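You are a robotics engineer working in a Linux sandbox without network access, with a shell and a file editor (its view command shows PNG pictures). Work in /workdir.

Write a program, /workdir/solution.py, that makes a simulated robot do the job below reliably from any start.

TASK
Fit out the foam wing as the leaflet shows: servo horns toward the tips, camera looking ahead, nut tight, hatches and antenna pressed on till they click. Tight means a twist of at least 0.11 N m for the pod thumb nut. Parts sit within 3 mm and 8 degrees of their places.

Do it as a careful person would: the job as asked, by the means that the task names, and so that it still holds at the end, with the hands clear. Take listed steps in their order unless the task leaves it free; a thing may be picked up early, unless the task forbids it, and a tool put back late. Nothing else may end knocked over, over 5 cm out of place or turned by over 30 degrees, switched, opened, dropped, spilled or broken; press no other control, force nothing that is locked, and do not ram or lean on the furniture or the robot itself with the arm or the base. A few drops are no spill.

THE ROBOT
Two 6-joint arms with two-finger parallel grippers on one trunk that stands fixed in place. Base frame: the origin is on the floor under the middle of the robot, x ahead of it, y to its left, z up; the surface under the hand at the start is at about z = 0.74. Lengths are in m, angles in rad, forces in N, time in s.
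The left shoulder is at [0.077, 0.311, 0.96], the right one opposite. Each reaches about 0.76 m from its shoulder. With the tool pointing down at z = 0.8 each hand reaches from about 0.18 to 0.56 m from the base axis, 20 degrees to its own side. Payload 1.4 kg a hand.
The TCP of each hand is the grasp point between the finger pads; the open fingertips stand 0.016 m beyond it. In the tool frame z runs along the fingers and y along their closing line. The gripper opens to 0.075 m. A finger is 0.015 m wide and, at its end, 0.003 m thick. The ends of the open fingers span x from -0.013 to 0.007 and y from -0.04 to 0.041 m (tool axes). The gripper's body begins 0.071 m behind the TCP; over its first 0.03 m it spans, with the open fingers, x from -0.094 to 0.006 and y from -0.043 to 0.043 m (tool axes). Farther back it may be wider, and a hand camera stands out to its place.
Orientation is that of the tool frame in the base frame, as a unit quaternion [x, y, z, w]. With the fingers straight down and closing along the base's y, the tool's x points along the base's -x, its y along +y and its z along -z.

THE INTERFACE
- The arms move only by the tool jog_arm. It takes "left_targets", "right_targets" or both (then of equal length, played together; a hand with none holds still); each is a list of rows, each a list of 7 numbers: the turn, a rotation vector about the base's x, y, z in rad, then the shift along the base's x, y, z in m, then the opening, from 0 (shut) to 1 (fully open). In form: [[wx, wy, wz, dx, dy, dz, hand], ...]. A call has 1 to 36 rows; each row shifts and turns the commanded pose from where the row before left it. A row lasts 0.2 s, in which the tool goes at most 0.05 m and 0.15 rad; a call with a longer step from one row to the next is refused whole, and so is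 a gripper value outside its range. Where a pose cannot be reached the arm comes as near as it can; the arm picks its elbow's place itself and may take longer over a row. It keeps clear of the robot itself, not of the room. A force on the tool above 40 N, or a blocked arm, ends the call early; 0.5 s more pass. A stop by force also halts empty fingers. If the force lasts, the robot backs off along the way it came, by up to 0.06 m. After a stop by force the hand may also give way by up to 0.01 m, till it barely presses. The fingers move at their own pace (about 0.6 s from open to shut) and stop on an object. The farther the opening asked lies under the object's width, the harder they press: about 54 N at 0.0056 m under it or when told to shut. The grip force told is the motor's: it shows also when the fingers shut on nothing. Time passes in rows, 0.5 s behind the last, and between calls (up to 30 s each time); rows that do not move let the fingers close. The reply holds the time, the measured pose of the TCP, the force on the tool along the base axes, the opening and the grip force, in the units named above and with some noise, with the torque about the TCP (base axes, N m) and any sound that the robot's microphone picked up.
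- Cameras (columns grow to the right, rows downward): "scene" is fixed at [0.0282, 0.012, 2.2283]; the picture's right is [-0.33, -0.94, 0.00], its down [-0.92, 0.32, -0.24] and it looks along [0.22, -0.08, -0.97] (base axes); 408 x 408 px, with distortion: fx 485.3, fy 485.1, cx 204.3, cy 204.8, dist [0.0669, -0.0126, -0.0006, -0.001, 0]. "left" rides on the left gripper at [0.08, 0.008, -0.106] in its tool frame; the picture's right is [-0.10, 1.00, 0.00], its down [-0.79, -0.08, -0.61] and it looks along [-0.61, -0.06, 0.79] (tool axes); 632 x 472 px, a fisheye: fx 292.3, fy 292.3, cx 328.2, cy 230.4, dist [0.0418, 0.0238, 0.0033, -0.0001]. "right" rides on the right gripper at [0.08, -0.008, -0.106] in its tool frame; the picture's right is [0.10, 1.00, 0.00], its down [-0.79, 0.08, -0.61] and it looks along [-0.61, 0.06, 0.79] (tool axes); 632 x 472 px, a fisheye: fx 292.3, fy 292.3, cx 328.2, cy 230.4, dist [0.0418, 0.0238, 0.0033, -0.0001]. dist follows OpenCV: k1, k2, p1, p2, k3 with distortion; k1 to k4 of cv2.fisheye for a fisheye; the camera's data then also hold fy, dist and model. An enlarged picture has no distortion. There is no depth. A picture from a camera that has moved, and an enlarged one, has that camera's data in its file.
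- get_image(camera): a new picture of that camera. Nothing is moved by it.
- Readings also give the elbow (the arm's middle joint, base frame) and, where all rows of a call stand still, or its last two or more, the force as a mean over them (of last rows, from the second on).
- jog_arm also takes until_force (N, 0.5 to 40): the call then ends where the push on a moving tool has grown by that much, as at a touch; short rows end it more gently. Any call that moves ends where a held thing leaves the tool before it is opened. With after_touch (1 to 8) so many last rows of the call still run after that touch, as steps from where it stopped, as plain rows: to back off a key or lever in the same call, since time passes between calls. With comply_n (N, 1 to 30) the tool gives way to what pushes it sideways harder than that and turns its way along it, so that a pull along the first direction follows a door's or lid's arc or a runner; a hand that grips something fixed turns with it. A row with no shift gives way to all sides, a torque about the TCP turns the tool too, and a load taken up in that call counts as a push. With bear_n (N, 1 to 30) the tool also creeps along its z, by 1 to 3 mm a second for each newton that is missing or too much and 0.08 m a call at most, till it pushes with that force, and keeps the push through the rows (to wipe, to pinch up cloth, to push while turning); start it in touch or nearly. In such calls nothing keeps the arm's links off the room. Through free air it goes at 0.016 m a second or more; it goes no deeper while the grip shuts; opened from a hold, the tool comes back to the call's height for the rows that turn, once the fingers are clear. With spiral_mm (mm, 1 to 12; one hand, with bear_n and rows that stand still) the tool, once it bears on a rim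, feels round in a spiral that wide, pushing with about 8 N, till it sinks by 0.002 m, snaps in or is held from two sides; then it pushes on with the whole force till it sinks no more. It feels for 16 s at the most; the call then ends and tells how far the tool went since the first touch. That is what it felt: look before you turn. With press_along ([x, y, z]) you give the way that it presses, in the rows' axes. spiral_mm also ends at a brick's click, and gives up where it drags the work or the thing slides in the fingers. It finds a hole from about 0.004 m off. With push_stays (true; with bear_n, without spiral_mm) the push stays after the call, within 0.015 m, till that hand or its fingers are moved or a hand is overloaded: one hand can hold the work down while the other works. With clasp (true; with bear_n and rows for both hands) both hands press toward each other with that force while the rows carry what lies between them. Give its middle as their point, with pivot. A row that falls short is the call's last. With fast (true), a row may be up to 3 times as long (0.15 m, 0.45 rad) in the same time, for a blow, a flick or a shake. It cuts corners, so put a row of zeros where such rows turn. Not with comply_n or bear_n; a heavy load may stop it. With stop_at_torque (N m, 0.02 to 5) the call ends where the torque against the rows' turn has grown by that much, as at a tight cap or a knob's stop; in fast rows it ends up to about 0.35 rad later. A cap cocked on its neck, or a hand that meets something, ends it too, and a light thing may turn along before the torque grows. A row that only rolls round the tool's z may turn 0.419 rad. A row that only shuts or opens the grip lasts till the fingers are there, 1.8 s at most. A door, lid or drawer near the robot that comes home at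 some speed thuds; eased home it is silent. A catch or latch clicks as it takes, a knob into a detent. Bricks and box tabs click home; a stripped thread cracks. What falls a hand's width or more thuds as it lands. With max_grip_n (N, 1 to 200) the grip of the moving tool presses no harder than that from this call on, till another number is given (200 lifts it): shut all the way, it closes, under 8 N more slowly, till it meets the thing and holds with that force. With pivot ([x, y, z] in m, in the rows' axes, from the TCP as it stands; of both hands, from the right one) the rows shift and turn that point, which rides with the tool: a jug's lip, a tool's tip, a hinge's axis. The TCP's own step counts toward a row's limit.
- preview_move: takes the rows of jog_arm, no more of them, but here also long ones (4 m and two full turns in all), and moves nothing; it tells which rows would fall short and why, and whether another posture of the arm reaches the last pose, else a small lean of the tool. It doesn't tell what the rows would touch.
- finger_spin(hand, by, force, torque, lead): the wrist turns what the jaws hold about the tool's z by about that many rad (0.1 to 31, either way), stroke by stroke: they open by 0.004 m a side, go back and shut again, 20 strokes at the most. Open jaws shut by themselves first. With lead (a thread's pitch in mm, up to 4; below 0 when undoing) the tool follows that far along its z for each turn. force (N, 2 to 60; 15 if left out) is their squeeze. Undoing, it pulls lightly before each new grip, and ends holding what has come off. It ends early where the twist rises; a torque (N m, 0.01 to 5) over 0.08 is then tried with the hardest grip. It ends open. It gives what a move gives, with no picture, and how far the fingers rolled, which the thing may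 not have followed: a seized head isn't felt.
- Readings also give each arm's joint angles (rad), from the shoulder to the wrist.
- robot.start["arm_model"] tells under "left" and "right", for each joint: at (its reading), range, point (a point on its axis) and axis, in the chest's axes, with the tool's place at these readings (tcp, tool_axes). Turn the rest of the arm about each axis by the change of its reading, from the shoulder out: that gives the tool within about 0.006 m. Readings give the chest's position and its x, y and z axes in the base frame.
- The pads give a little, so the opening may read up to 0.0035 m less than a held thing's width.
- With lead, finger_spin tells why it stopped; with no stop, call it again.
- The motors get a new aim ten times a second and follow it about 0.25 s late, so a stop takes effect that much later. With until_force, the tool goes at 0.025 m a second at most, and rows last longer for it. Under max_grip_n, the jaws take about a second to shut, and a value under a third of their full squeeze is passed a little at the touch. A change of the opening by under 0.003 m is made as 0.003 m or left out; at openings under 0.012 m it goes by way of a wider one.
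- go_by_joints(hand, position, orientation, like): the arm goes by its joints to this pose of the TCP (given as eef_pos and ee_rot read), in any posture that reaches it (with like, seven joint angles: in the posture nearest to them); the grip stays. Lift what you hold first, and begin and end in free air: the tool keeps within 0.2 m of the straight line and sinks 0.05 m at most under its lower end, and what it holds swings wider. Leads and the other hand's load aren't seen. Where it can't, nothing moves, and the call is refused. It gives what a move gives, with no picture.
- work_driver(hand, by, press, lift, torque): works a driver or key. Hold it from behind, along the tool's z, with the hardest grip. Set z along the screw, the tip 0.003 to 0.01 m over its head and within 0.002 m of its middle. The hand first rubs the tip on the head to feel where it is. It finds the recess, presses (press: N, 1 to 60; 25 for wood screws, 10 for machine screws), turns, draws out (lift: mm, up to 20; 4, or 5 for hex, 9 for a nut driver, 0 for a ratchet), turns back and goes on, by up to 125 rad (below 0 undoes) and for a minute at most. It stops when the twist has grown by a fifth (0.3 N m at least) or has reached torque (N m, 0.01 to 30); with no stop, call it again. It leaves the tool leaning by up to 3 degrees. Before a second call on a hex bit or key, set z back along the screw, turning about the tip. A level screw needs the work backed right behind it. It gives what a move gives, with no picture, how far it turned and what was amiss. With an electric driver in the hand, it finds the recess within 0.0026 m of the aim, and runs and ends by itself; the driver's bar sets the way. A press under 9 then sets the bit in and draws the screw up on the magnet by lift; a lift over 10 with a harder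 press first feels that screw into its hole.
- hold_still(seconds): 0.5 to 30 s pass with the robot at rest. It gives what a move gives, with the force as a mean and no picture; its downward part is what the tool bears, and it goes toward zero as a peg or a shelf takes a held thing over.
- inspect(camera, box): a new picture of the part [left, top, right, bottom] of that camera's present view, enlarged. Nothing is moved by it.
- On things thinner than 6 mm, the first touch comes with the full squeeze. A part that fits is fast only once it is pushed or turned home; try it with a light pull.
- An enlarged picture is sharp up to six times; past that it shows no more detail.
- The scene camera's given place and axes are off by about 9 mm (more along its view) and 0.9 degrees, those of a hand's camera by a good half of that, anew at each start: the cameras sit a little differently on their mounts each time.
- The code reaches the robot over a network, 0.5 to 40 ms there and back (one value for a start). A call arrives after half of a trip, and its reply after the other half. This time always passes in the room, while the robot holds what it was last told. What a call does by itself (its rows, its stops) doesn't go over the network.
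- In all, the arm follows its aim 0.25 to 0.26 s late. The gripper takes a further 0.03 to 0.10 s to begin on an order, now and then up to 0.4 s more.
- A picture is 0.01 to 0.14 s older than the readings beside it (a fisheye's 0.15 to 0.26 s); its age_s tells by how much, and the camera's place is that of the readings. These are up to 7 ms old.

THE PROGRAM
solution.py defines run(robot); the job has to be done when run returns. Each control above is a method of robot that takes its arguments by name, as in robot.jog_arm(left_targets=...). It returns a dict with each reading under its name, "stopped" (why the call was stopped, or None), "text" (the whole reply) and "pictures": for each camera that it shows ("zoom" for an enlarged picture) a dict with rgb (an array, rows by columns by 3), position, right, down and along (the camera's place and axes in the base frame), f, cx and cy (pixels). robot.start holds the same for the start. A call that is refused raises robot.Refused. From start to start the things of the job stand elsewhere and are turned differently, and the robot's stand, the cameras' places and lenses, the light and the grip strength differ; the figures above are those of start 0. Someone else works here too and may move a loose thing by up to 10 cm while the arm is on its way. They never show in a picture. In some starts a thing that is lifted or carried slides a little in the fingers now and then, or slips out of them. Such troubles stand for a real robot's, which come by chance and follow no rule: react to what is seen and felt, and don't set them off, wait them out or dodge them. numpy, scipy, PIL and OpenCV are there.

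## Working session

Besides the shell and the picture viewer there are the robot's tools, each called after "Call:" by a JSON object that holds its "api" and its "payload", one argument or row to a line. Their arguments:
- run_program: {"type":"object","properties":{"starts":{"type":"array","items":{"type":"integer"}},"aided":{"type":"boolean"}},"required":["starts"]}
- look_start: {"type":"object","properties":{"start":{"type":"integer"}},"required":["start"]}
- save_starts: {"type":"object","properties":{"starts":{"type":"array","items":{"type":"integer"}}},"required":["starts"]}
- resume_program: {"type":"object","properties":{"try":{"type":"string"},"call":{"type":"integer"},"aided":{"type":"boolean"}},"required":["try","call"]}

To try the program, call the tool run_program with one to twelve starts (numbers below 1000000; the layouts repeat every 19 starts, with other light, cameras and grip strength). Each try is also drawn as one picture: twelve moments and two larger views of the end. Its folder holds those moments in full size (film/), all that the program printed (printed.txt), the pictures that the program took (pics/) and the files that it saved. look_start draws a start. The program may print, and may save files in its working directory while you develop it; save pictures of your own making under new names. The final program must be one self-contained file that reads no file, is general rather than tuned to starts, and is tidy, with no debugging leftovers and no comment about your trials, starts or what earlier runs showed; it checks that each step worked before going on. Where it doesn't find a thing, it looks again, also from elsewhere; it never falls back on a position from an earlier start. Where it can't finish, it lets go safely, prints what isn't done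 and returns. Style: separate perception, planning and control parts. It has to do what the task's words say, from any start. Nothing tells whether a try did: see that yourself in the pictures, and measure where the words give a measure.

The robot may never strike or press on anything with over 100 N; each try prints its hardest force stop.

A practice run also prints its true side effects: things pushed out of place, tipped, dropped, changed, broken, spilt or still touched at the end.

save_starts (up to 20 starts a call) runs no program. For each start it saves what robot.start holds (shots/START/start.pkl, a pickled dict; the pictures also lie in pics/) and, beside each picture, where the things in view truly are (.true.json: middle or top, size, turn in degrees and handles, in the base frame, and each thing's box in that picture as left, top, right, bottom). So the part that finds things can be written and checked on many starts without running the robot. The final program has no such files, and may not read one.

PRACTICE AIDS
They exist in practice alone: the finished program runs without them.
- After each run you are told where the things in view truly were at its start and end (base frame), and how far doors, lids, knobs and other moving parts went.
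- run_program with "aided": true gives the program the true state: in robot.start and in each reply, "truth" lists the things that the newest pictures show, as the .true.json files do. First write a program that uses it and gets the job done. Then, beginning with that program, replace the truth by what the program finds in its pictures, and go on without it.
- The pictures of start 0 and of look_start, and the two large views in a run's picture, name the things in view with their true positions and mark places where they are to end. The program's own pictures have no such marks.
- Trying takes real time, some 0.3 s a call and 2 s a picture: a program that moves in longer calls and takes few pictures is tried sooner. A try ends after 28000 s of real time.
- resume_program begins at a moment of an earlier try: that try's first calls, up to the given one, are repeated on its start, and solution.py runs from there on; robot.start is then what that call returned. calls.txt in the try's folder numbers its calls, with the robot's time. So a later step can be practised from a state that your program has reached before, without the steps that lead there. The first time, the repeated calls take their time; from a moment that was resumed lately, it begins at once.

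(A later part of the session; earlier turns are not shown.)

```bash
cd /workdir; cat src/j_arm.py; cat lib/devrun.py; cat env.sh brief.sh
```

```text
# ======================================================================================
# Control: the arms and their cameras
# ======================================================================================


class Trouble(Exception):
    """A step did not work as planned."""


class Slip(Trouble):
    """A part has left the fingers."""


class Rig:
    """The robot, with what is known of it and of the scene."""

    def __init__(self, robot):
        self.robot, self.reply, self.clicks = robot, robot.start, 0
        chest = np.array(robot.start["chest position"])
        kinematics = {hand: Kinematics(robot.start["arm_model"][hand], chest) for hand in HANDS}
        mounts = {hand: inv(tool_pose(robot.start, hand)) @ camera_pose(robot.start["pictures"][hand]) for hand in HANDS}
        self.calibration = Calibration(kinematics, dict(mounts), ["wing"] + [tray.name for tray in TRAYS.values()])
        self.scene = Scene(self.calibration, mounts)
        self.planner = Planner(self.scene)
        self.arms = {hand: Arm(self, hand, Picture(robot.start["pictures"][hand])) for hand in HANDS}

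    def call(self, control, **arguments):
        try:
            reply = getattr(self.robot, control)(**arguments)
        except self.robot.Refused as refusal:
            raise Trouble(f"{control} was refused: {refusal}") from refusal
        if "left_eef_pos" in reply:
            self.reply = reply
        self.clicks += any("heard" in line and ("click" in line or "snap" in line) for line in reply["text"].splitlines())
        return reply


class Arm:
    """One arm.  Poses are true ones; the calibration turns them into what the motors read."""
    ROW_SHIFT, ROW_TURN, MOST_ROWS = 45.0, 0.14, 36

    def __init__(self, rig, hand, lens):
        self.rig, self.hand, self.lens = rig, hand, lens
        self.opening = FULL_OPENING     # as last asked for
        self.grip_width = 0.0           # of what the fingers hold

    @property
    def other(self):
        return next(arm for arm in self.rig.arms.values() if arm is not self)

    @property
    def read(self):
        return tool_pose(self.rig.reply, self.hand)

    @property
    def tool(self):
        return self.rig.calibration.tool(self.hand, self.read)

    @property
    def width(self):
        return 1000 * self.rig.reply[f"{self.hand}_gripper_width"]

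    @property
    def force(self):
        return np.array(self.rig.reply[f"{self.hand}_contact_force"])

    def as_obstacles(self):
        part = self.rig.scene.load(self.hand)
        load = [(part.kind.shape, self.tool @ part.frame)] if part else []
        return arm_obstacles(self.rig.calibration.kinematics[self.hand], self.tool, self.width) + load

    def jog(self, steps, **options):
        """Sends steps (shift, rotation vector) as rows; tells why they were stopped, if they were."""
        rows = [[*map(float, step[3:]), *(float(value) / 1000 for value in step[:3]), self.opening / FULL_OPENING] for step in steps]
        for first in range(0, len(rows), self.MOST_ROWS):
            reply = self.rig.call("jog_arm", **{f"{self.hand}_targets": rows[first:first + self.MOST_ROWS]}, **options)
            self.mind_load()
            if reply["stopped"]:
                return reply["stopped"]
        return None

    def mind_load(self):
        part = self.rig.scene.load(self.hand)
        if part and self.width < max(0.4 * self.grip_width, self.grip_width - 12):
            self.rig.scene.lose(part, self.tool[:3, 3])
            raise Slip(f"the {part.name} slipped out of the fingers")

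    def steps_through(self, tools, stride, swing):
        """Even steps from where the arm is through a list of poses."""
        reads = np.array([self.read, *self.rig.calibration.reading(self.hand, np.array(tools))])
        turns = Rotation.from_matrix(reads[:, :3, :3])
        effort = np.maximum(np.linalg.norm(np.diff(reads[:, :3, 3], axis=0), axis=1) / stride,
                            (turns[1:] * turns[:-1].inv()).magnitude() / swing)
        along = np.r_[0, np.cumsum(effort + 1e-6)]
        marks = np.linspace(0, along[-1], math.ceil(along[-1]) + 1)
        places, turns = np.c_[[np.interp(marks, along, column) for column in reads[:, :3, 3].T]].T, Slerp(along, turns)(marks)
        return np.c_[np.diff(places, axis=0), (turns[1:] * turns[:-1].inv()).as_rotvec()]

    def move(self, *tools, stride=ROW_SHIFT, swing=ROW_TURN, **options):
        return self.jog(self.steps_through(tools, stride, swing), **options)

    def settle(self, tool, tolerance, tries=3):
        """Corrects the arm's place until the fingertips are within a tolerance of where they should be."""
        for _ in range(tries):
            distance, angle = gap(self.tool @ shift(0, 0, TIP), tool @ shift(0, 0, TIP))
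            if distance < tolerance and angle < 0.02 * tolerance:
                break
            self.move(tool)

    def route(self, goal):
        return self.rig.planner.route(self.hand, self.tool, goal, max(self.width, self.opening), self.other.as_obstacles())

    def travel(self, goal):
        """Goes to a pose by a route that is clear of everything."""
        if max(gap(self.tool, goal) * np.array([1, 100])) < 4:
            return
        route = self.route(goal)
        if route is None:
            raise Trouble(f"there is no free way for the {self.hand} arm")
        stopped = self.move(*route)
        if stopped or max(gap(self.tool, goal) * np.array([1, 100])) > 25:
            raise Trouble(f"the {self.hand} arm did not arrive: {stopped or 'it fell short'}")

    def park(self):
        if gap(self.tool, goal := self.rig.planner.parking(self.hand))[0] > 20:
            self.travel(goal)

    def set_opening(self, opening, **options):
        self.opening = float(np.clip(opening, 0, FULL_OPENING))
        self.jog([np.zeros(6)], **options)

    def press_down(self, force):
        """Presses straight down until the force is reached; tells whether something clicked."""
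        clicks = self.rig.clicks
        self.jog([np.r_[0, 0, -5, 0, 0, 0]] * math.ceil(force * 0.6 + 2), until_force=force)
        self.rig.calibration.shake(self.hand)
        return self.rig.clicks > clicks

    def feel_in(self, force):
        """Feels a held part onto its post and presses it; tells whether something clicked."""
        clicks = self.rig.clicks
        self.jog([np.zeros(6)] * 8, bear_n=force, spiral_mm=3)
        self.press_down(2)
        return self.rig.clicks > clicks

    def rolls(self, way, tool=None):
        return self.rig.planner.rolls(self.hand, self.tool if tool is None else tool, way, self.width, self.other.as_obstacles())

    def shoot(self, *focuses):
        """A picture, and an enlarged one of each (point, radius)."""
        time.sleep(0.35)        # pictures are older than the readings
        shots = [self.rig.call("get_image", camera=self.hand)["pictures"][self.hand]]
        back = inv(self.rig.calibration.camera(self.hand, self.read))
        for point, radius in focuses:
            local = apply(back, point)
            if self.lens.holds(local):
                half = int(np.clip(radius / self.lens.pixel_size(local), 53, 200))
                centre = np.clip(self.lens.project(local), half, self.lens.size - half).astype(int)
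                box = [*(centre - half).tolist(), *(centre + half).tolist()]
                shots.insert(0, self.rig.call("inspect", camera=self.hand, box=box)["pictures"]["zoom"])
        return shots

    def look(self, *focuses):
        return self.rig.scene.observe(self.hand, self.shoot(*focuses), self.width, self.other.as_obstacles())

    def look_at(self, point, distance, focuses, used=(), along=-Z):
        """Goes to where the camera sees a point well and looks; gives None if there is no such place."""
        others = self.other.as_obstacles()
        choices = [self.rig.planner.viewpoint(self.hand, point, distance * farther, others, used, along) + (farther,)
                   for farther in (1, 1.25, 1.6, 2)]
        for _, tool, _ in sorted(choices, key=lambda choice: choice[0] + 2.5 * choice[2]):
            if tool is not None and self.route(tool) is not None:
                self.travel(tool)
                return self.look(*focuses)
        return None

    def rise(self, height, way=Z):
        goal = shift(*height * way) @ self.tool
        for _ in range(3):
            self.move(goal, stride=15)
            if (goal - self.tool)[:3, 3] @ way < 12:
                break
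"""development wrapper: logging, annotated pictures, checkpoints"""
import core, os, traceback, glob, resource
from cal import *
from core import Rig, Arm, Job
T0=time.time(); ST=dict(calls=0,t=0,n=0,rig=None,verbose=True)
def log(*a):
    with open('log.txt','a') as f: print(f"[{ST['calls']} {ST['t']:.0f}s]",*a,file=f)
def guarded(fn):
    def run(robot):
        try: fn(robot)
        except Exception: log(traceback.format_exc()); print('CRASH',traceback.format_exc()[-300:])
    return run
def f6(s): return '('+' '.join(f'{x:.1f}' for x in s[:3])+' | '+' '.join(f'{x/DEG:.1f}' for x in s[3:])+')'
def f3(s): return '('+' '.join(f'{x:.1f}' for x in s)+')'
def wrap_method(cls,name):
    def deco(fn):
        orig=getattr(cls,name); setattr(cls,name,lambda self,*a,**k:fn(orig,self,*a,**k))
    return deco
@wrap_method(Rig,'call')
def _(orig,rig,control,**k):
    if time.time()-T0>ST.get('cap',3600): raise SystemError('time cap')
    ST['calls']+=1; r=orig(rig,control,**k)
    if 't' in r: ST['t']=r['t']
    if 'truth' in r: ST['truth']=r['truth']
    if control not in('get_image','inspect'):
        h=k.get('hand') or ('left' if 'left_targets' in k else 'right'); a=rig.arms[h]; rows=np.array(k.get(h+'_targets',[[0]*7]))
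        extra=[l for l in r['text'].split('\n') if not l.startswith(('left_','right_','t:','chest','truth')) and 'joints allow' not in l]
        log(h[0].upper(),control[:6] if control!='jog_arm' else f'{len(rows)}r',f3(rows[:,3:6].sum(0)*1000),'->',f3(a.tool[:3,3]),'F',f3(a.force),f'w{a.width:.1f}','Tz %.2f'%r[h+'_wrist_torque'][2] if 'stop_at_torque' in k else '',rel(h),{x:y for x,y in k.items() if 'targets' not in x} or '',' '.join(extra)[:400])
    return r
def snapshot(view,scene,tag='',extra=[]):
    items=[(WING,scene.wing)]*('wing' in scene.calibration.known)+[(TRAY,f) for _,f in scene.trays()]+scene.lying()+extra
    items=[(s,inv(view.camera)@f) for s,f in items]; p=scene.load(view.hand); ims=[]
    for pic in view.pictures:
        im=draw(pic,items,1,view.blockers)
        own=[(b[0],b[1]) for b in view.blockers]
        im=draw(pic,own[:1],1,view.blockers[1:],im=im); im=draw(pic,own[1:],1,view.blockers[:1],im=im)
        ims.append(np.pad(im,((0,632-im.shape[0]),(0,632-im.shape[1]),(0,0))) if im.shape[0]<632 else im[:632,:632])
    os.makedirs('an',exist_ok=True); cv2.imwrite(f"an/{ST['calls']:04d}{tag}.jpg",np.hstack(ims)[...,::-1],[cv2.IMWRITE_JPEG_QUALITY,88])
@wrap_method(Scene,'observe')
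def _(orig,scene,hand,shots,opening,others):
    p=scene.load(hand); before=p and p.frame; C=scene.calibration; read=camera_pose(shots[-1])@inv(scene.nominal_mounts[hand]); rel0=inv(scene.wing)@C.tool(hand,read)
    os.makedirs('obs',exist_ok=True); pickle.dump((scene,hand,[{k:v for k,v in s.items() if k!='rgb'}|{'rgb':cv2.imencode('.jpg',s['rgb'][...,::-1],[1,97])[1]} for s in shots],opening,others),open(f"obs/{ST['calls']:04d}.pkl",'wb'))
    v=orig(scene,hand,shots,opening,others); rel1=inv(scene.wing)@C.tool(hand,read); ST['view']=v
    log('look',hand[0].upper(),'wing' if scene.wing_seen else 'NO WING',f6(np.r_[rel1[:3,3]-rel0[:3,3],rotvec(rel1@inv(rel0))]),*(['load %.2f'%p.score,f6(as_step(p.frame@inv(before))),rel(hand),true_rel(p.name,ST['seat'].frame[:3,3]) if rel(hand) else ''] if p else []))
    snapshot(v,scene); return v
@wrap_method(Scene,'locate')
def _(orig,scene,view,part,*a,**k):
    b=scene.where(part); t=time.time(); ok=orig(scene,view,part,*a,**k); log('locate %.1fs'%(time.time()-t),part.name,ok,'%.2f'%part.score,f6(as_step(inv(b)@scene.where(part))),'up %.2f'%scene.where(part)[2,2],'oriented',part.oriented)
    snapshot(view,scene); return ok
_lc=core.lettering_contrast
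def lc(view,kind,frame):
    c=_lc(view,kind,frame)
    if c is not None: log('lettering',kind.colour,'up %.1f'%frame[2,2],'%.3f'%c)
    return c
core.lettering_contrast=lc
@wrap_method(Scene,'check_seat')
def _(orig,scene,view,part):
    r=orig(scene,view,part); log('SEAT',part.seat.name,r,'out %.1f'%standing_out(part,part.kind.shape.corners).max(),'%.2f'%part.score,f6(misfit(part.kind,part.seat,part.frame)),true_rel(part.name,part.seat.frame[:3,3])); snapshot(view,scene); return r
@wrap_method(Scene,'watch_load')
def _(orig,scene,view,part,tool):
    b=part.frame; r=orig(scene,view,part,tool); log('watch',r,f6(as_step(inv(PADS)@part.frame@inv(b)@PADS))); snapshot(view,scene,extra=[(part.kind.shape,tool@part.frame)]); return r
@wrap_method(Scene,'search')
def _(orig,scene,view,parts,*a,**k):
    t=time.time(); orig(scene,view,parts,*a,**k); log('search %.0fs'%(time.time()-t),' '.join(f"{p.name[:5]}:{p.score:.2f}"+('*' if p.bearer and p.frame[2,2]<0.95 else '') for p in parts)); snapshot(view,scene)
def tl(h): return '%s tilt %.0f head %.0f open %.0f short %.1f'%(h.hand,np.arccos(min(-h.tool[2,2],1))/DEG,heading(h.tool@inv(DOWNWARD))/DEG,h.opening,h.short)
@wrap_method(Planner,'plan')
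def _(orig,pl,part,seat,*a,**k):
    t=time.time(); c=orig(pl,part,seat,*a,**k)
    log('plan %.1fs'%(time.time()-t),seat.name,c.seat.name if c.seat else 'table','%.1f'%c.cost,*([tl(c.take),'>',tl(c.leave),'tip',f3(apply(c.take.grasp,(0,0,TIP))),'w',c.take.width] if c.take else [])); return c
Job.note=lambda job,e:log("NOTE",e,*([] if isinstance(e,Trouble) else ["Error",traceback.format_exc()]))
def rel(h):
    job=ST.get('job'); p=job and job.scene.load(h)
    if not p or not ST.get('seat'): return ''
    m=min((job.misfit(job.arms[h],p,s) for s in SEATS if s.kind==p.name),key=lambda m:np.linalg.norm(m[:3]))
    return 'rel '+f6(m) if np.linalg.norm(m[:2])<30 else ''
def checkpoint(job,tag):
    rig=job.rig; robot,rig.robot=rig.robot,None; reply=rig.reply; rig.reply={k:v for k,v in reply.items() if k!='pictures'}
    os.makedirs('cp',exist_ok=True); pickle.dump(job,open(f"cp/{ST['calls']:04d}_{tag.replace(' ','_')}.pkl",'wb')); rig.robot=robot
    log('=====',tag,'real %.0fs cpu %.0fs mem %d'%(time.time()-T0,time.process_time(),resource.getrusage(0).ru_maxrss/1024))
@wrap_method(Job,'fit')
def _(orig,job,seat,*a,**k):
    checkpoint(job,seat.name); ST['seat']=seat; ST['job']=job; return orig(job,seat,*a,**k)
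def resume(robot,path):
    job=pickle.load(open(path,'rb')); job.rig.robot=robot; ST['calls']=int(os.path.basename(path)[:4])
    if 'left_eef_pos' in robot.start: job.rig.reply=robot.start
    for p in job.scene.parts:
        if p.seat: p.seat=seat(p.seat.name)
    job.done=[seat(s.name) for s in job.done]; ST['job']=job
    return job
def seat(name): return next(s for s in SEATS if s.name==name)
def true_rel(kind,near=None):
    T=ST.get('truth')
    if not T: return ''
    w=next((t for t in T if t['name']=='foam wing'),None) or ST.get('wing_truth')
    if not w: return 'no wing'
    ST['wing_truth']=w; W=shift(w['centre'][0]*1000,w['centre'][1]*1000,740)@turn(Z,(w['yaw']+90)*DEG)
    c=[t for t in T if NAMES.get(t['name'])==kind]
    if not c: return 'not in truth'
    t=min(c,key=lambda t:np.linalg.norm(apply(inv(W),np.array(t['centre'])*1000)-(near if near is not None else 0)))
    return 'TRUE %s yaw %.0f tilt %.0f z %s'%(f3(apply(inv(W),np.array(t['centre'])*1000)+(2,0,0)),wrap(t['yaw']-w['yaw'],360),t['tilt'],[round(z*1000-740) for z in t['foot_top_z']])
@wrap_method(Job,'hover')
def _(orig,job,arm,part,seat):
    r=orig(job,arm,part,seat)
    if seat.fit in('thread','click'): checkpoint(job,'over '+seat.name)
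    return r
@wrap_method(Job,'run_down')
def _(orig,job,arm,part,height,*a):
    checkpoint(job,'nut %.1f'%height)
    r=orig(job,arm,part,height,*a); log('run_down',r); return r
export OMP_NUM_THREADS=1 OPENBLAS_NUM_THREADS=1 MALLOC_TRIM_THRESHOLD_=1000000000 MALLOC_MMAP_THRESHOLD_=1000000000 PYTHONPATH=/workdir/lib:/workdir:$PYTHONPATH
cd /workdir
L () 
{ 
    awk -F'[][ ]' -v a=$2 -v b=$3 '$2>=a && $2<=b' runs/$1/log.txt | grep -E "${4:-.}" | sed -e 's/-> ([^)]*)//' | cut -c1-${5:-190}
}
L() { awk -v a=$2 -v b=$3 '{n=substr($1,2)+0; if(n>=a&&n<=b) print}' /workdir/runs/$1/log.txt | grep -E "${4:-.}" | cut -c1-${5:-170}; }
#!/bin/bash
# brief.sh RUN [pattern]
for d in runs/$1_start*; do echo "## $d"; grep -E "${2:-NOTE|SEAT|=====|Error|plan }" $d/log.txt | cut -c1-${3:-170} | uniq -f2; done
```

```bash
cd /workdir; source env.sh; L 031_start13 370 470 'NOTE|SEAT|plan|look|locate|heard|=====' 200 | head -50
```

```text
[370 507s] look R wing (-0.2 1.5 0.4 | 0.1 -0.1 0.1)
[370 507s] SEAT motor driver True out -0.5 0.84 (-0.1 0.3 -0.5 | 0.0 0.1 -0.1) TRUE (74.1 -0.2 26.0) yaw 179 tilt 0 z [19, 34]
[370 507s] ===== video transmitter real 964s cpu 152s mem 268
[370 507s] plan 1.8s video transmitter video transmitter 2.8 left tilt 15 head 88 open 37 short 0.0 > left tilt 15 head -94 open 32 short 8.8 tip (0.0 1.1 5.1) w 28.0
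[374 515s] look L NO WING (-0.2 -0.5 2.9 | -0.5 -0.1 -0.0)
[374 515s] locate 0.9s transmitter True 0.69 (0.3 -0.2 -0.8 | 0.0 0.0 1.0) up 1.00 oriented True
[382 529s] look L wing (0.6 1.0 -4.8 | 0.7 0.2 -0.2) load 0.73 (-1.5 -0.1 -0.7 | -0.2 -0.0 0.4) rel (2.6 -0.5 29.5 | 0.8 -0.1 -0.3) TRUE (-8.2 -73.6 53.0) yaw 179 tilt 1 z [42, 65]
[385 532s] look L wing (-0.4 -0.4 0.1 | 0.1 -0.1 -0.0) load 0.75 (-0.1 0.0 -0.0 | -0.0 0.1 0.1) rel (-3.0 -1.6 20.6 | -4.6 7.4 -0.9) TRUE (-12.2 -73.8 44.0) yaw 179 tilt 9 z [31, 58]
[393 540s] look L wing (-0.9 0.1 1.6 | -0.1 0.5 -0.3) load 0.69 (-0.0 -0.0 0.1 | -0.0 0.0 -0.1) rel (-1.1 -1.4 9.0 | -0.7 0.5 -0.3) TRUE (-10.1 -74.7 32.0) yaw 179 tilt 1 z [20, 43]
[398 546s] look L wing (0.2 0.2 -2.2 | 0.0 -0.3 0.1)
[398 546s] SEAT video transmitter True out 10.5 0.69 (0.3 -1.0 4.3 | -22.8 -4.1 2.2) TRUE (-11.3 -70.8 28.0) yaw -180 tilt 19 z [13, 43]
[402 556s] look R wing (0.0 -0.3 0.7 | 0.0 -0.2 0.2)
[402 556s] SEAT video transmitter True out 7.6 0.65 (0.5 -1.6 3.1 | -18.7 -0.2 -0.2) TRUE (-11.3 -70.8 28.0) yaw -180 tilt 19 z [13, 43]
[405 560s] look R wing (1.4 -0.3 0.1 | -0.1 -0.0 -0.5)
[413 568s] look R wing (-0.6 0.5 -0.3 | -0.1 -0.0 0.3)
[413 568s] SEAT video transmitter True out 10.9 0.76 (-0.3 -1.8 7.2 | -13.7 -2.0 -0.1) TRUE (-11.4 -69.8 28.0) yaw 179 tilt 18 z [13, 43]
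[416 576s] look R wing (-0.9 1.9 0.5 | 0.5 0.1 0.2)
[416 576s] SEAT video transmitter True out 11.5 0.70 (-0.8 1.2 9.2 | -8.2 -1.8 0.3) TRUE (-11.4 -69.8 28.0) yaw 179 tilt 18 z [13, 43]
[419 581s] look R wing (1.4 -2.8 -0.3 | -0.4 -0.1 -0.2)
[427 589s] look R wing (-0.1 0.5 -0.0 | 0.0 0.0 -0.0)
[427 589s] SEAT video transmitter True out 11.5 0.72 (-1.2 -2.0 7.9 | -14.2 0.4 0.9) TRUE (-11.4 -69.8 28.0) yaw -180 tilt 19 z [13, 43]
[430 596s] look R wing (-1.5 2.4 0.4 | 0.4 0.1 0.2)
[430 596s] SEAT video transmitter True out 7.2 0.71 (0.7 -1.0 3.5 | -8.5 -7.5 2.1) TRUE (-11.4 -69.8 28.0) yaw -180 tilt 19 z [13, 43]
[430 596s] plan 8.1s video transmitter table 9.1 right tilt 10 head 89 open 37 short 0.0 > right tilt 15 head 90 open 32 short 0.0 tip (0.0 9.1 5.1) w 28.0
[433 611s] look R wing (1.7 -2.9 -0.6 | -0.4 -0.1 -0.1)
[433 611s] SEAT video transmitter True out 8.5 0.74 (-0.4 -1.0 5.7 | -11.6 -0.4 0.6) TRUE (-11.4 -69.8 28.0) yaw -180 tilt 19 z [13, 43]
[440 618s] look R wing (1.5 0.4 -0.0 | -0.0 -0.1 0.4) load 0.72 (-1.4 -0.2 1.1 | 0.1 4.4 0.4) rel (-1.0 -3.0 24.6 | -16.3 -0.4 0.7) TRUE (-13.2 -72.9 48.0) yaw -180 tilt 20 z [33, 63]
[444 623s] look R wing (-0.0 -1.7 -1.5 | -0.3 -0.1 -0.0) load 0.75 (-0.9 0.1 -0.2 | -0.1 3.5 -0.1)  
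[449 629s] plan 3.4s video transmitter video transmitter 2.4 right tilt 0 head 90 open 37 short 0.0 > right tilt 0 head 86 open 32 short 8.8 tip (0.0 1.0 4.2) w 28.0
[452 634s] look R wing (0.5 0.1 -0.2 | 0.0 0.1 -0.1)
[452 634s] locate 1.2s transmitter True 0.48 (-0.1 -1.7 -1.6 | 0.0 0.0 -0.2) up 1.00 oriented True
[460 644s] look R wing (-0.6 1.6 1.8 | 0.3 0.0 0.2) load 0.65 (-0.7 -0.0 -1.8 | 0.1 0.4 -0.2) rel (2.6 2.9 41.7 | 0.4 -0.7 0.4) TRUE (-9.3 -70.7 67.0) yaw -180 tilt 1 z [55, 78]
[463 649s] look R wing (1.0 1.0 -0.5 | 0.1 -0.2 0.1) load 0.65 (0.4 -0.1 -0.5 | -0.1 -0.4 0.1) rel (-2.9 0.3 18.4 | -4.3 7.8 0.3) TRUE (-13.3 -70.9 43.0) yaw -180 tilt 9 z [29, 57]
```

```bash
cd /workdir; sed -n 1,351p src/c_catalogue.py | grep -n -i -E "fin|spar|antenna|SEATS|Seat|transmitter|socket" | head -60
```

```text
2:# Catalogue: the wing, the trays, the fingers and the parts
12:TIP = 16.0              # the fingertips lie this far beyond the TCP
95:# Per section of a finger: z, its back edge's x, and the y of its inner and outer faces from the pad.
96:FINGER_SECTIONS = [(16, -3.6, 0, 1.5), (14.5, -6.3, 0, 2.7), (5, -14.9, 0, 4.4), (-5, -22.8, 0, 6.1),
102:def fingers(opening):
103:    """Both fingers in the tool's frame, with the rail that they run on."""
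107:                 for z, back, inner, outer in FINGER_SECTIONS]
125:def make_transmitter():
155:def make_fin():
170:def make_antenna():
202:    axis: int               # the fingers close along this axis of the part
247:    """The pairs of faces of a block, with edges rounded by `inset`, that fit between the fingers."""
266:    "spar": Kind(Shape([block(5, 220, 0, 12, "black", 0.8)], spacing=2.5), "black", 2,
274:    "transmitter": Kind(make_transmitter(), "purple", 4, box_grips(28, 28, 10, 1), knobs=[(x, 0, 10) for x in (-10.5, 10.5)]),
282:    "antenna": Kind(make_antenna(), "gold", 24, [Grip(1, (-1, -8.8, 31), (1, 8.8, 42.5)), Grip(2, (-4, -4, 0), (4, 4, 45))],
285:    "fin": Kind(make_fin(), "orange", 1, [Grip(1, (18, -2, 46), (36, 2, 77)), Grip(0, (-29.8, -2, 0), (29.8, 2, 21))],
299:                 [("fin", shift(19.7, -61.9, TRAY_FLOOR)), ("fin", shift(101.7, -61.9, TRAY_FLOOR)),
302:                  [("spar", shift(8, 67.9, TRAY_FLOOR) @ turn(Z, np.pi / 2))]),
307:class Seat:
323:    return Seat(name, kind, shift(x, 0, floor), DECK - floor, min(DECK - floor - 0.5, 9), "pocket")
329:    return Seat(name, kind, shift(x, y, floor) @ turn(Z, angle), rims.mean(), rims.min() - 0.5, "pocket", rims[:, 0] - rims[:, 1])
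332:SEATS = [
333:    Seat("spar", "spar", shift(20, 0, 10), DECK - 10, 13.5, "slot"),
340:    panel_pocket("video transmitter", "transmitter", -11, -72, 13),
342:    Seat("motor pod", "pod", shift(STUD_X, 0, DECK), 10, 3, "stud"),
343:    Seat("thumb nut", "nut", shift(STUD_X, 0, DECK + 3.5), 6.5, 4, "thread", leans=(10, 35)),
344:    Seat("tail hatch", "tail hatch", shift(59, 0, DECK), 5, 3.5, "click"),
345:    Seat("nose hatch", "nose hatch", shift(-47, 0, DECK), 5, 3.5, "click"),
346:    Seat("antenna", "antenna", shift(-11, -72, 27), 8, 5, "click", leans=(-8, 8)),
348:    Seat("right fin", "fin", shift(79.2, -202, 3.3), 18.5, 13.5, "slot"),
349:    Seat("left fin", "fin", shift(79.2, 202, 3.3), 18.5, 13.5, "slot"),
351:NUT_SEAT = next(seat for seat in SEATS if seat.fit == "thread")
```

```bash
cd /workdir; source env.sh; L 031_start13 382 398 . 190; echo; L 031_start13 463 570 'NOTE|SEAT|plan|heard|=====' 170
```

```text
[382 529s] look L wing (0.6 1.0 -4.8 | 0.7 0.2 -0.2) load 0.73 (-1.5 -0.1 -0.7 | -0.2 -0.0 0.4) rel (2.6 -0.5 29.5 | 0.8 -0.1 -0.3) TRUE (-8.2 -73.6 53.0) yaw 179 tilt 1 z [42, 65]
[383 532s] L 4r (-1.6 0.4 -10.9) -> (317.0 -141.8 792.3) F (-0.3 -0.2 0.1) w26.8  rel (-2.7 -1.2 20.6 | -4.7 7.6 -0.8)  
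[385 532s] look L wing (-0.4 -0.4 0.1 | 0.1 -0.1 -0.0) load 0.75 (-0.1 0.0 -0.0 | -0.0 0.1 0.1) rel (-3.0 -1.6 20.6 | -4.6 7.4 -0.9) TRUE (-12.2 -73.8 44.0) yaw 179 tilt 9 z [31, 58]
[386 534s] L 3r (0.9 -0.4 -6.5) -> (317.0 -141.9 784.5) F (0.2 0.5 -0.7) w26.8  rel (-2.6 -1.4 12.7 | -4.7 7.6 -0.1)  
[387 535s] L 3r (0.6 -0.7 -1.1) -> (317.1 -143.0 784.5) F (-0.1 1.3 0.1) w26.8  rel (-2.5 -2.5 12.7 | -4.9 7.6 -0.2)  
[388 537s] L 4r (4.8 4.3 -1.7) -> (319.7 -141.8 784.4) F (-0.9 -0.1 0.0) w26.8  rel (0.1 -1.3 12.8 | -5.2 7.8 -0.2)  
[389 538s] L 5r (-2.5 -1.3 -5.3) -> (317.6 -143.2 782.2) F (-0.2 -1.2 1.4) w26.7  rel (0.4 -1.3 9.8 | -0.6 0.6 -0.1)  
[390 539s] L 3r (0.0 -0.0 -4.9) -> (317.3 -143.0 781.1) F (-0.7 0.5 2.6) w26.7  rel (0.1 -1.1 8.7 | -0.6 0.7 -0.1)  
[391 540s] L 2r (-1.3 -1.0 -3.8) -> (316.9 -143.4 779.9) F (-0.4 0.9 3.3) w26.7  rel (-0.0 -1.5 7.4 | -0.6 0.0 -0.0)  
[393 540s] look L wing (-0.9 0.1 1.6 | -0.1 0.5 -0.3) load 0.69 (-0.0 -0.0 0.1 | -0.0 0.0 -0.1) rel (-1.1 -1.4 9.0 | -0.7 0.5 -0.3) TRUE (-10.1 -74.7 32.0) yaw 179 tilt 1 z [20, 43]
[394 544s] L 1r (0.0 0.0 0.0) -> (316.2 -144.2 781.9) F (0.8 -0.4 -0.2) w49.6    
[395 546s] L 4r (0.4 0.3 45.0) -> (318.4 -138.8 811.4) F (1.1 -0.2 -0.2) w49.6    
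[396 546s] L 2r (-1.6 -5.3 15.6) -> (317.6 -144.4 826.5) F (0.6 -2.0 -0.2) w49.6    
[398 546s] look L wing (0.2 0.2 -2.2 | 0.0 -0.3 0.1)
[398 546s] SEAT video transmitter True out 10.5 0.69 (0.3 -1.0 4.3 | -22.8 -4.1 2.2) TRUE (-11.3 -70.8 28.0) yaw -180 tilt 19 z [13, 43]

[475 662s] SEAT video transmitter True out 3.7 0.70 (-0.4 0.2 2.4 | 4.2 1.3 0.2) TRUE (-10.0 -72.0 24.0) yaw -180 tilt 0 z [13, 35]
[478 669s] SEAT video transmitter True out 5.9 0.68 (-0.0 0.6 3.1 | -0.7 -10.7 0.9) TRUE (-10.0 -72.0 24.0) yaw -180 tilt 0 z [13, 35]
[489 682s] SEAT video transmitter True out 4.0 0.65 (-0.4 0.0 2.9 | 1.6 -2.9 -0.2) TRUE (-10.0 -72.0 24.0) yaw -180 tilt 0 z [13, 35]
[492 690s] SEAT video transmitter True out 7.1 0.68 (-1.2 -0.6 3.4 | -13.2 2.6 -1.8) TRUE (-10.0 -72.0 24.0) yaw -180 tilt 0 z [13, 35]
[503 704s] SEAT video transmitter True out 3.6 0.69 (-0.5 0.3 2.4 | 3.2 1.7 0.1) TRUE (-10.0 -72.0 24.0) yaw -180 tilt 0 z [13, 35]
[506 712s] SEAT video transmitter True out 4.2 0.67 (-1.1 0.5 3.1 | -2.7 1.6 -0.7) TRUE (-10.0 -72.0 24.0) yaw -180 tilt 0 z [13, 35]
[506 712s] plan 13.7s video transmitter table 10.1 right tilt 18 head 85 open 37 short 0.0 > right tilt 15 head -0 open 32 short 0.0 tip (0.0 8.5 7.1) w 28.0
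[509 732s] SEAT video transmitter True out 3.5 0.65 (-0.7 0.4 2.6 | 0.6 3.1 0.3) TRUE (-10.0 -72.0 24.0) yaw -180 tilt 0 z [13, 35]
[516 740s] NOTE the fingers did not close on the transmitter
[518 742s] plan 12.4s video transmitter table 14.1 right tilt 31 head -95 open 34 short 0.0 > right tilt 30 head -23 open 32 short 0.0 tip (0.0 3.4 8.5) w 28.0
[521 760s] SEAT video transmitter True out 5.8 0.76 (-1.3 -0.3 3.6 | 0.4 8.5 0.1) TRUE (-11.0 -72.1 24.0) yaw -180 tilt 0 z [13, 35]
[528 768s] NOTE the fingers did not close on the transmitter
[530 771s] plan 12.3s video transmitter table 12.4 right tilt 6 head -4 open 34 short 0.0 > right tilt 15 head 90 open 32 short 0.0 tip (0.0 5.5 6.5) w 28.0
[533 786s] SEAT video transmitter True out 6.9 0.61 (-4.7 -1.1 6.5 | -1.4 0.3 0.4) TRUE (-12.3 -71.8 24.0) yaw 179 tilt 0 z [13, 35]
[538 793s] NOTE the fingers did not close on the transmitter
[540 796s] plan 3.2s video transmitter video transmitter 3.7 left tilt 16 head -94 open 37 short 0.0 > left tilt 15 head -94 open 32 short 7.1 tip (0.0 -2.6 6.5) w 28.0
[544 806s] SEAT video transmitter True out 0.9 0.54 (0.1 -0.1 0.6 | -0.8 0.4 -0.1) TRUE (-10.5 -71.5 24.0) yaw 179 tilt 0 z [13, 35]
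[544 806s] plan 12.7s video transmitter table inf
[544 806s] NOTE there is no way to take the transmitter
[548 828s] plan 5.2s video transmitter video transmitter 3.3 left tilt 15 head -93 open 37 short 0.0 > left tilt 15 head -93 open 32 short 8.8 tip (0.0 1.1 5.1) w 28.0
[556 853s] plan 4.9s video transmitter video transmitter 3.3 left tilt 30 head -93 open 37 short 0.0 > left tilt 30 head -93 open 32 short 8.8 tip (0.0 -2.4 6.2) w 28.0
[560 867s] ===== satellite receiver real 1554s cpu 299s mem 268
[560 867s] plan 2.9s satellite receiver satellite receiver 1.4 left tilt 0 head -2 open 33 short 0.0 > left tilt 0 head -93 open 28 short 6.0 tip (0.0 1.0 7.2) w 24.0
```

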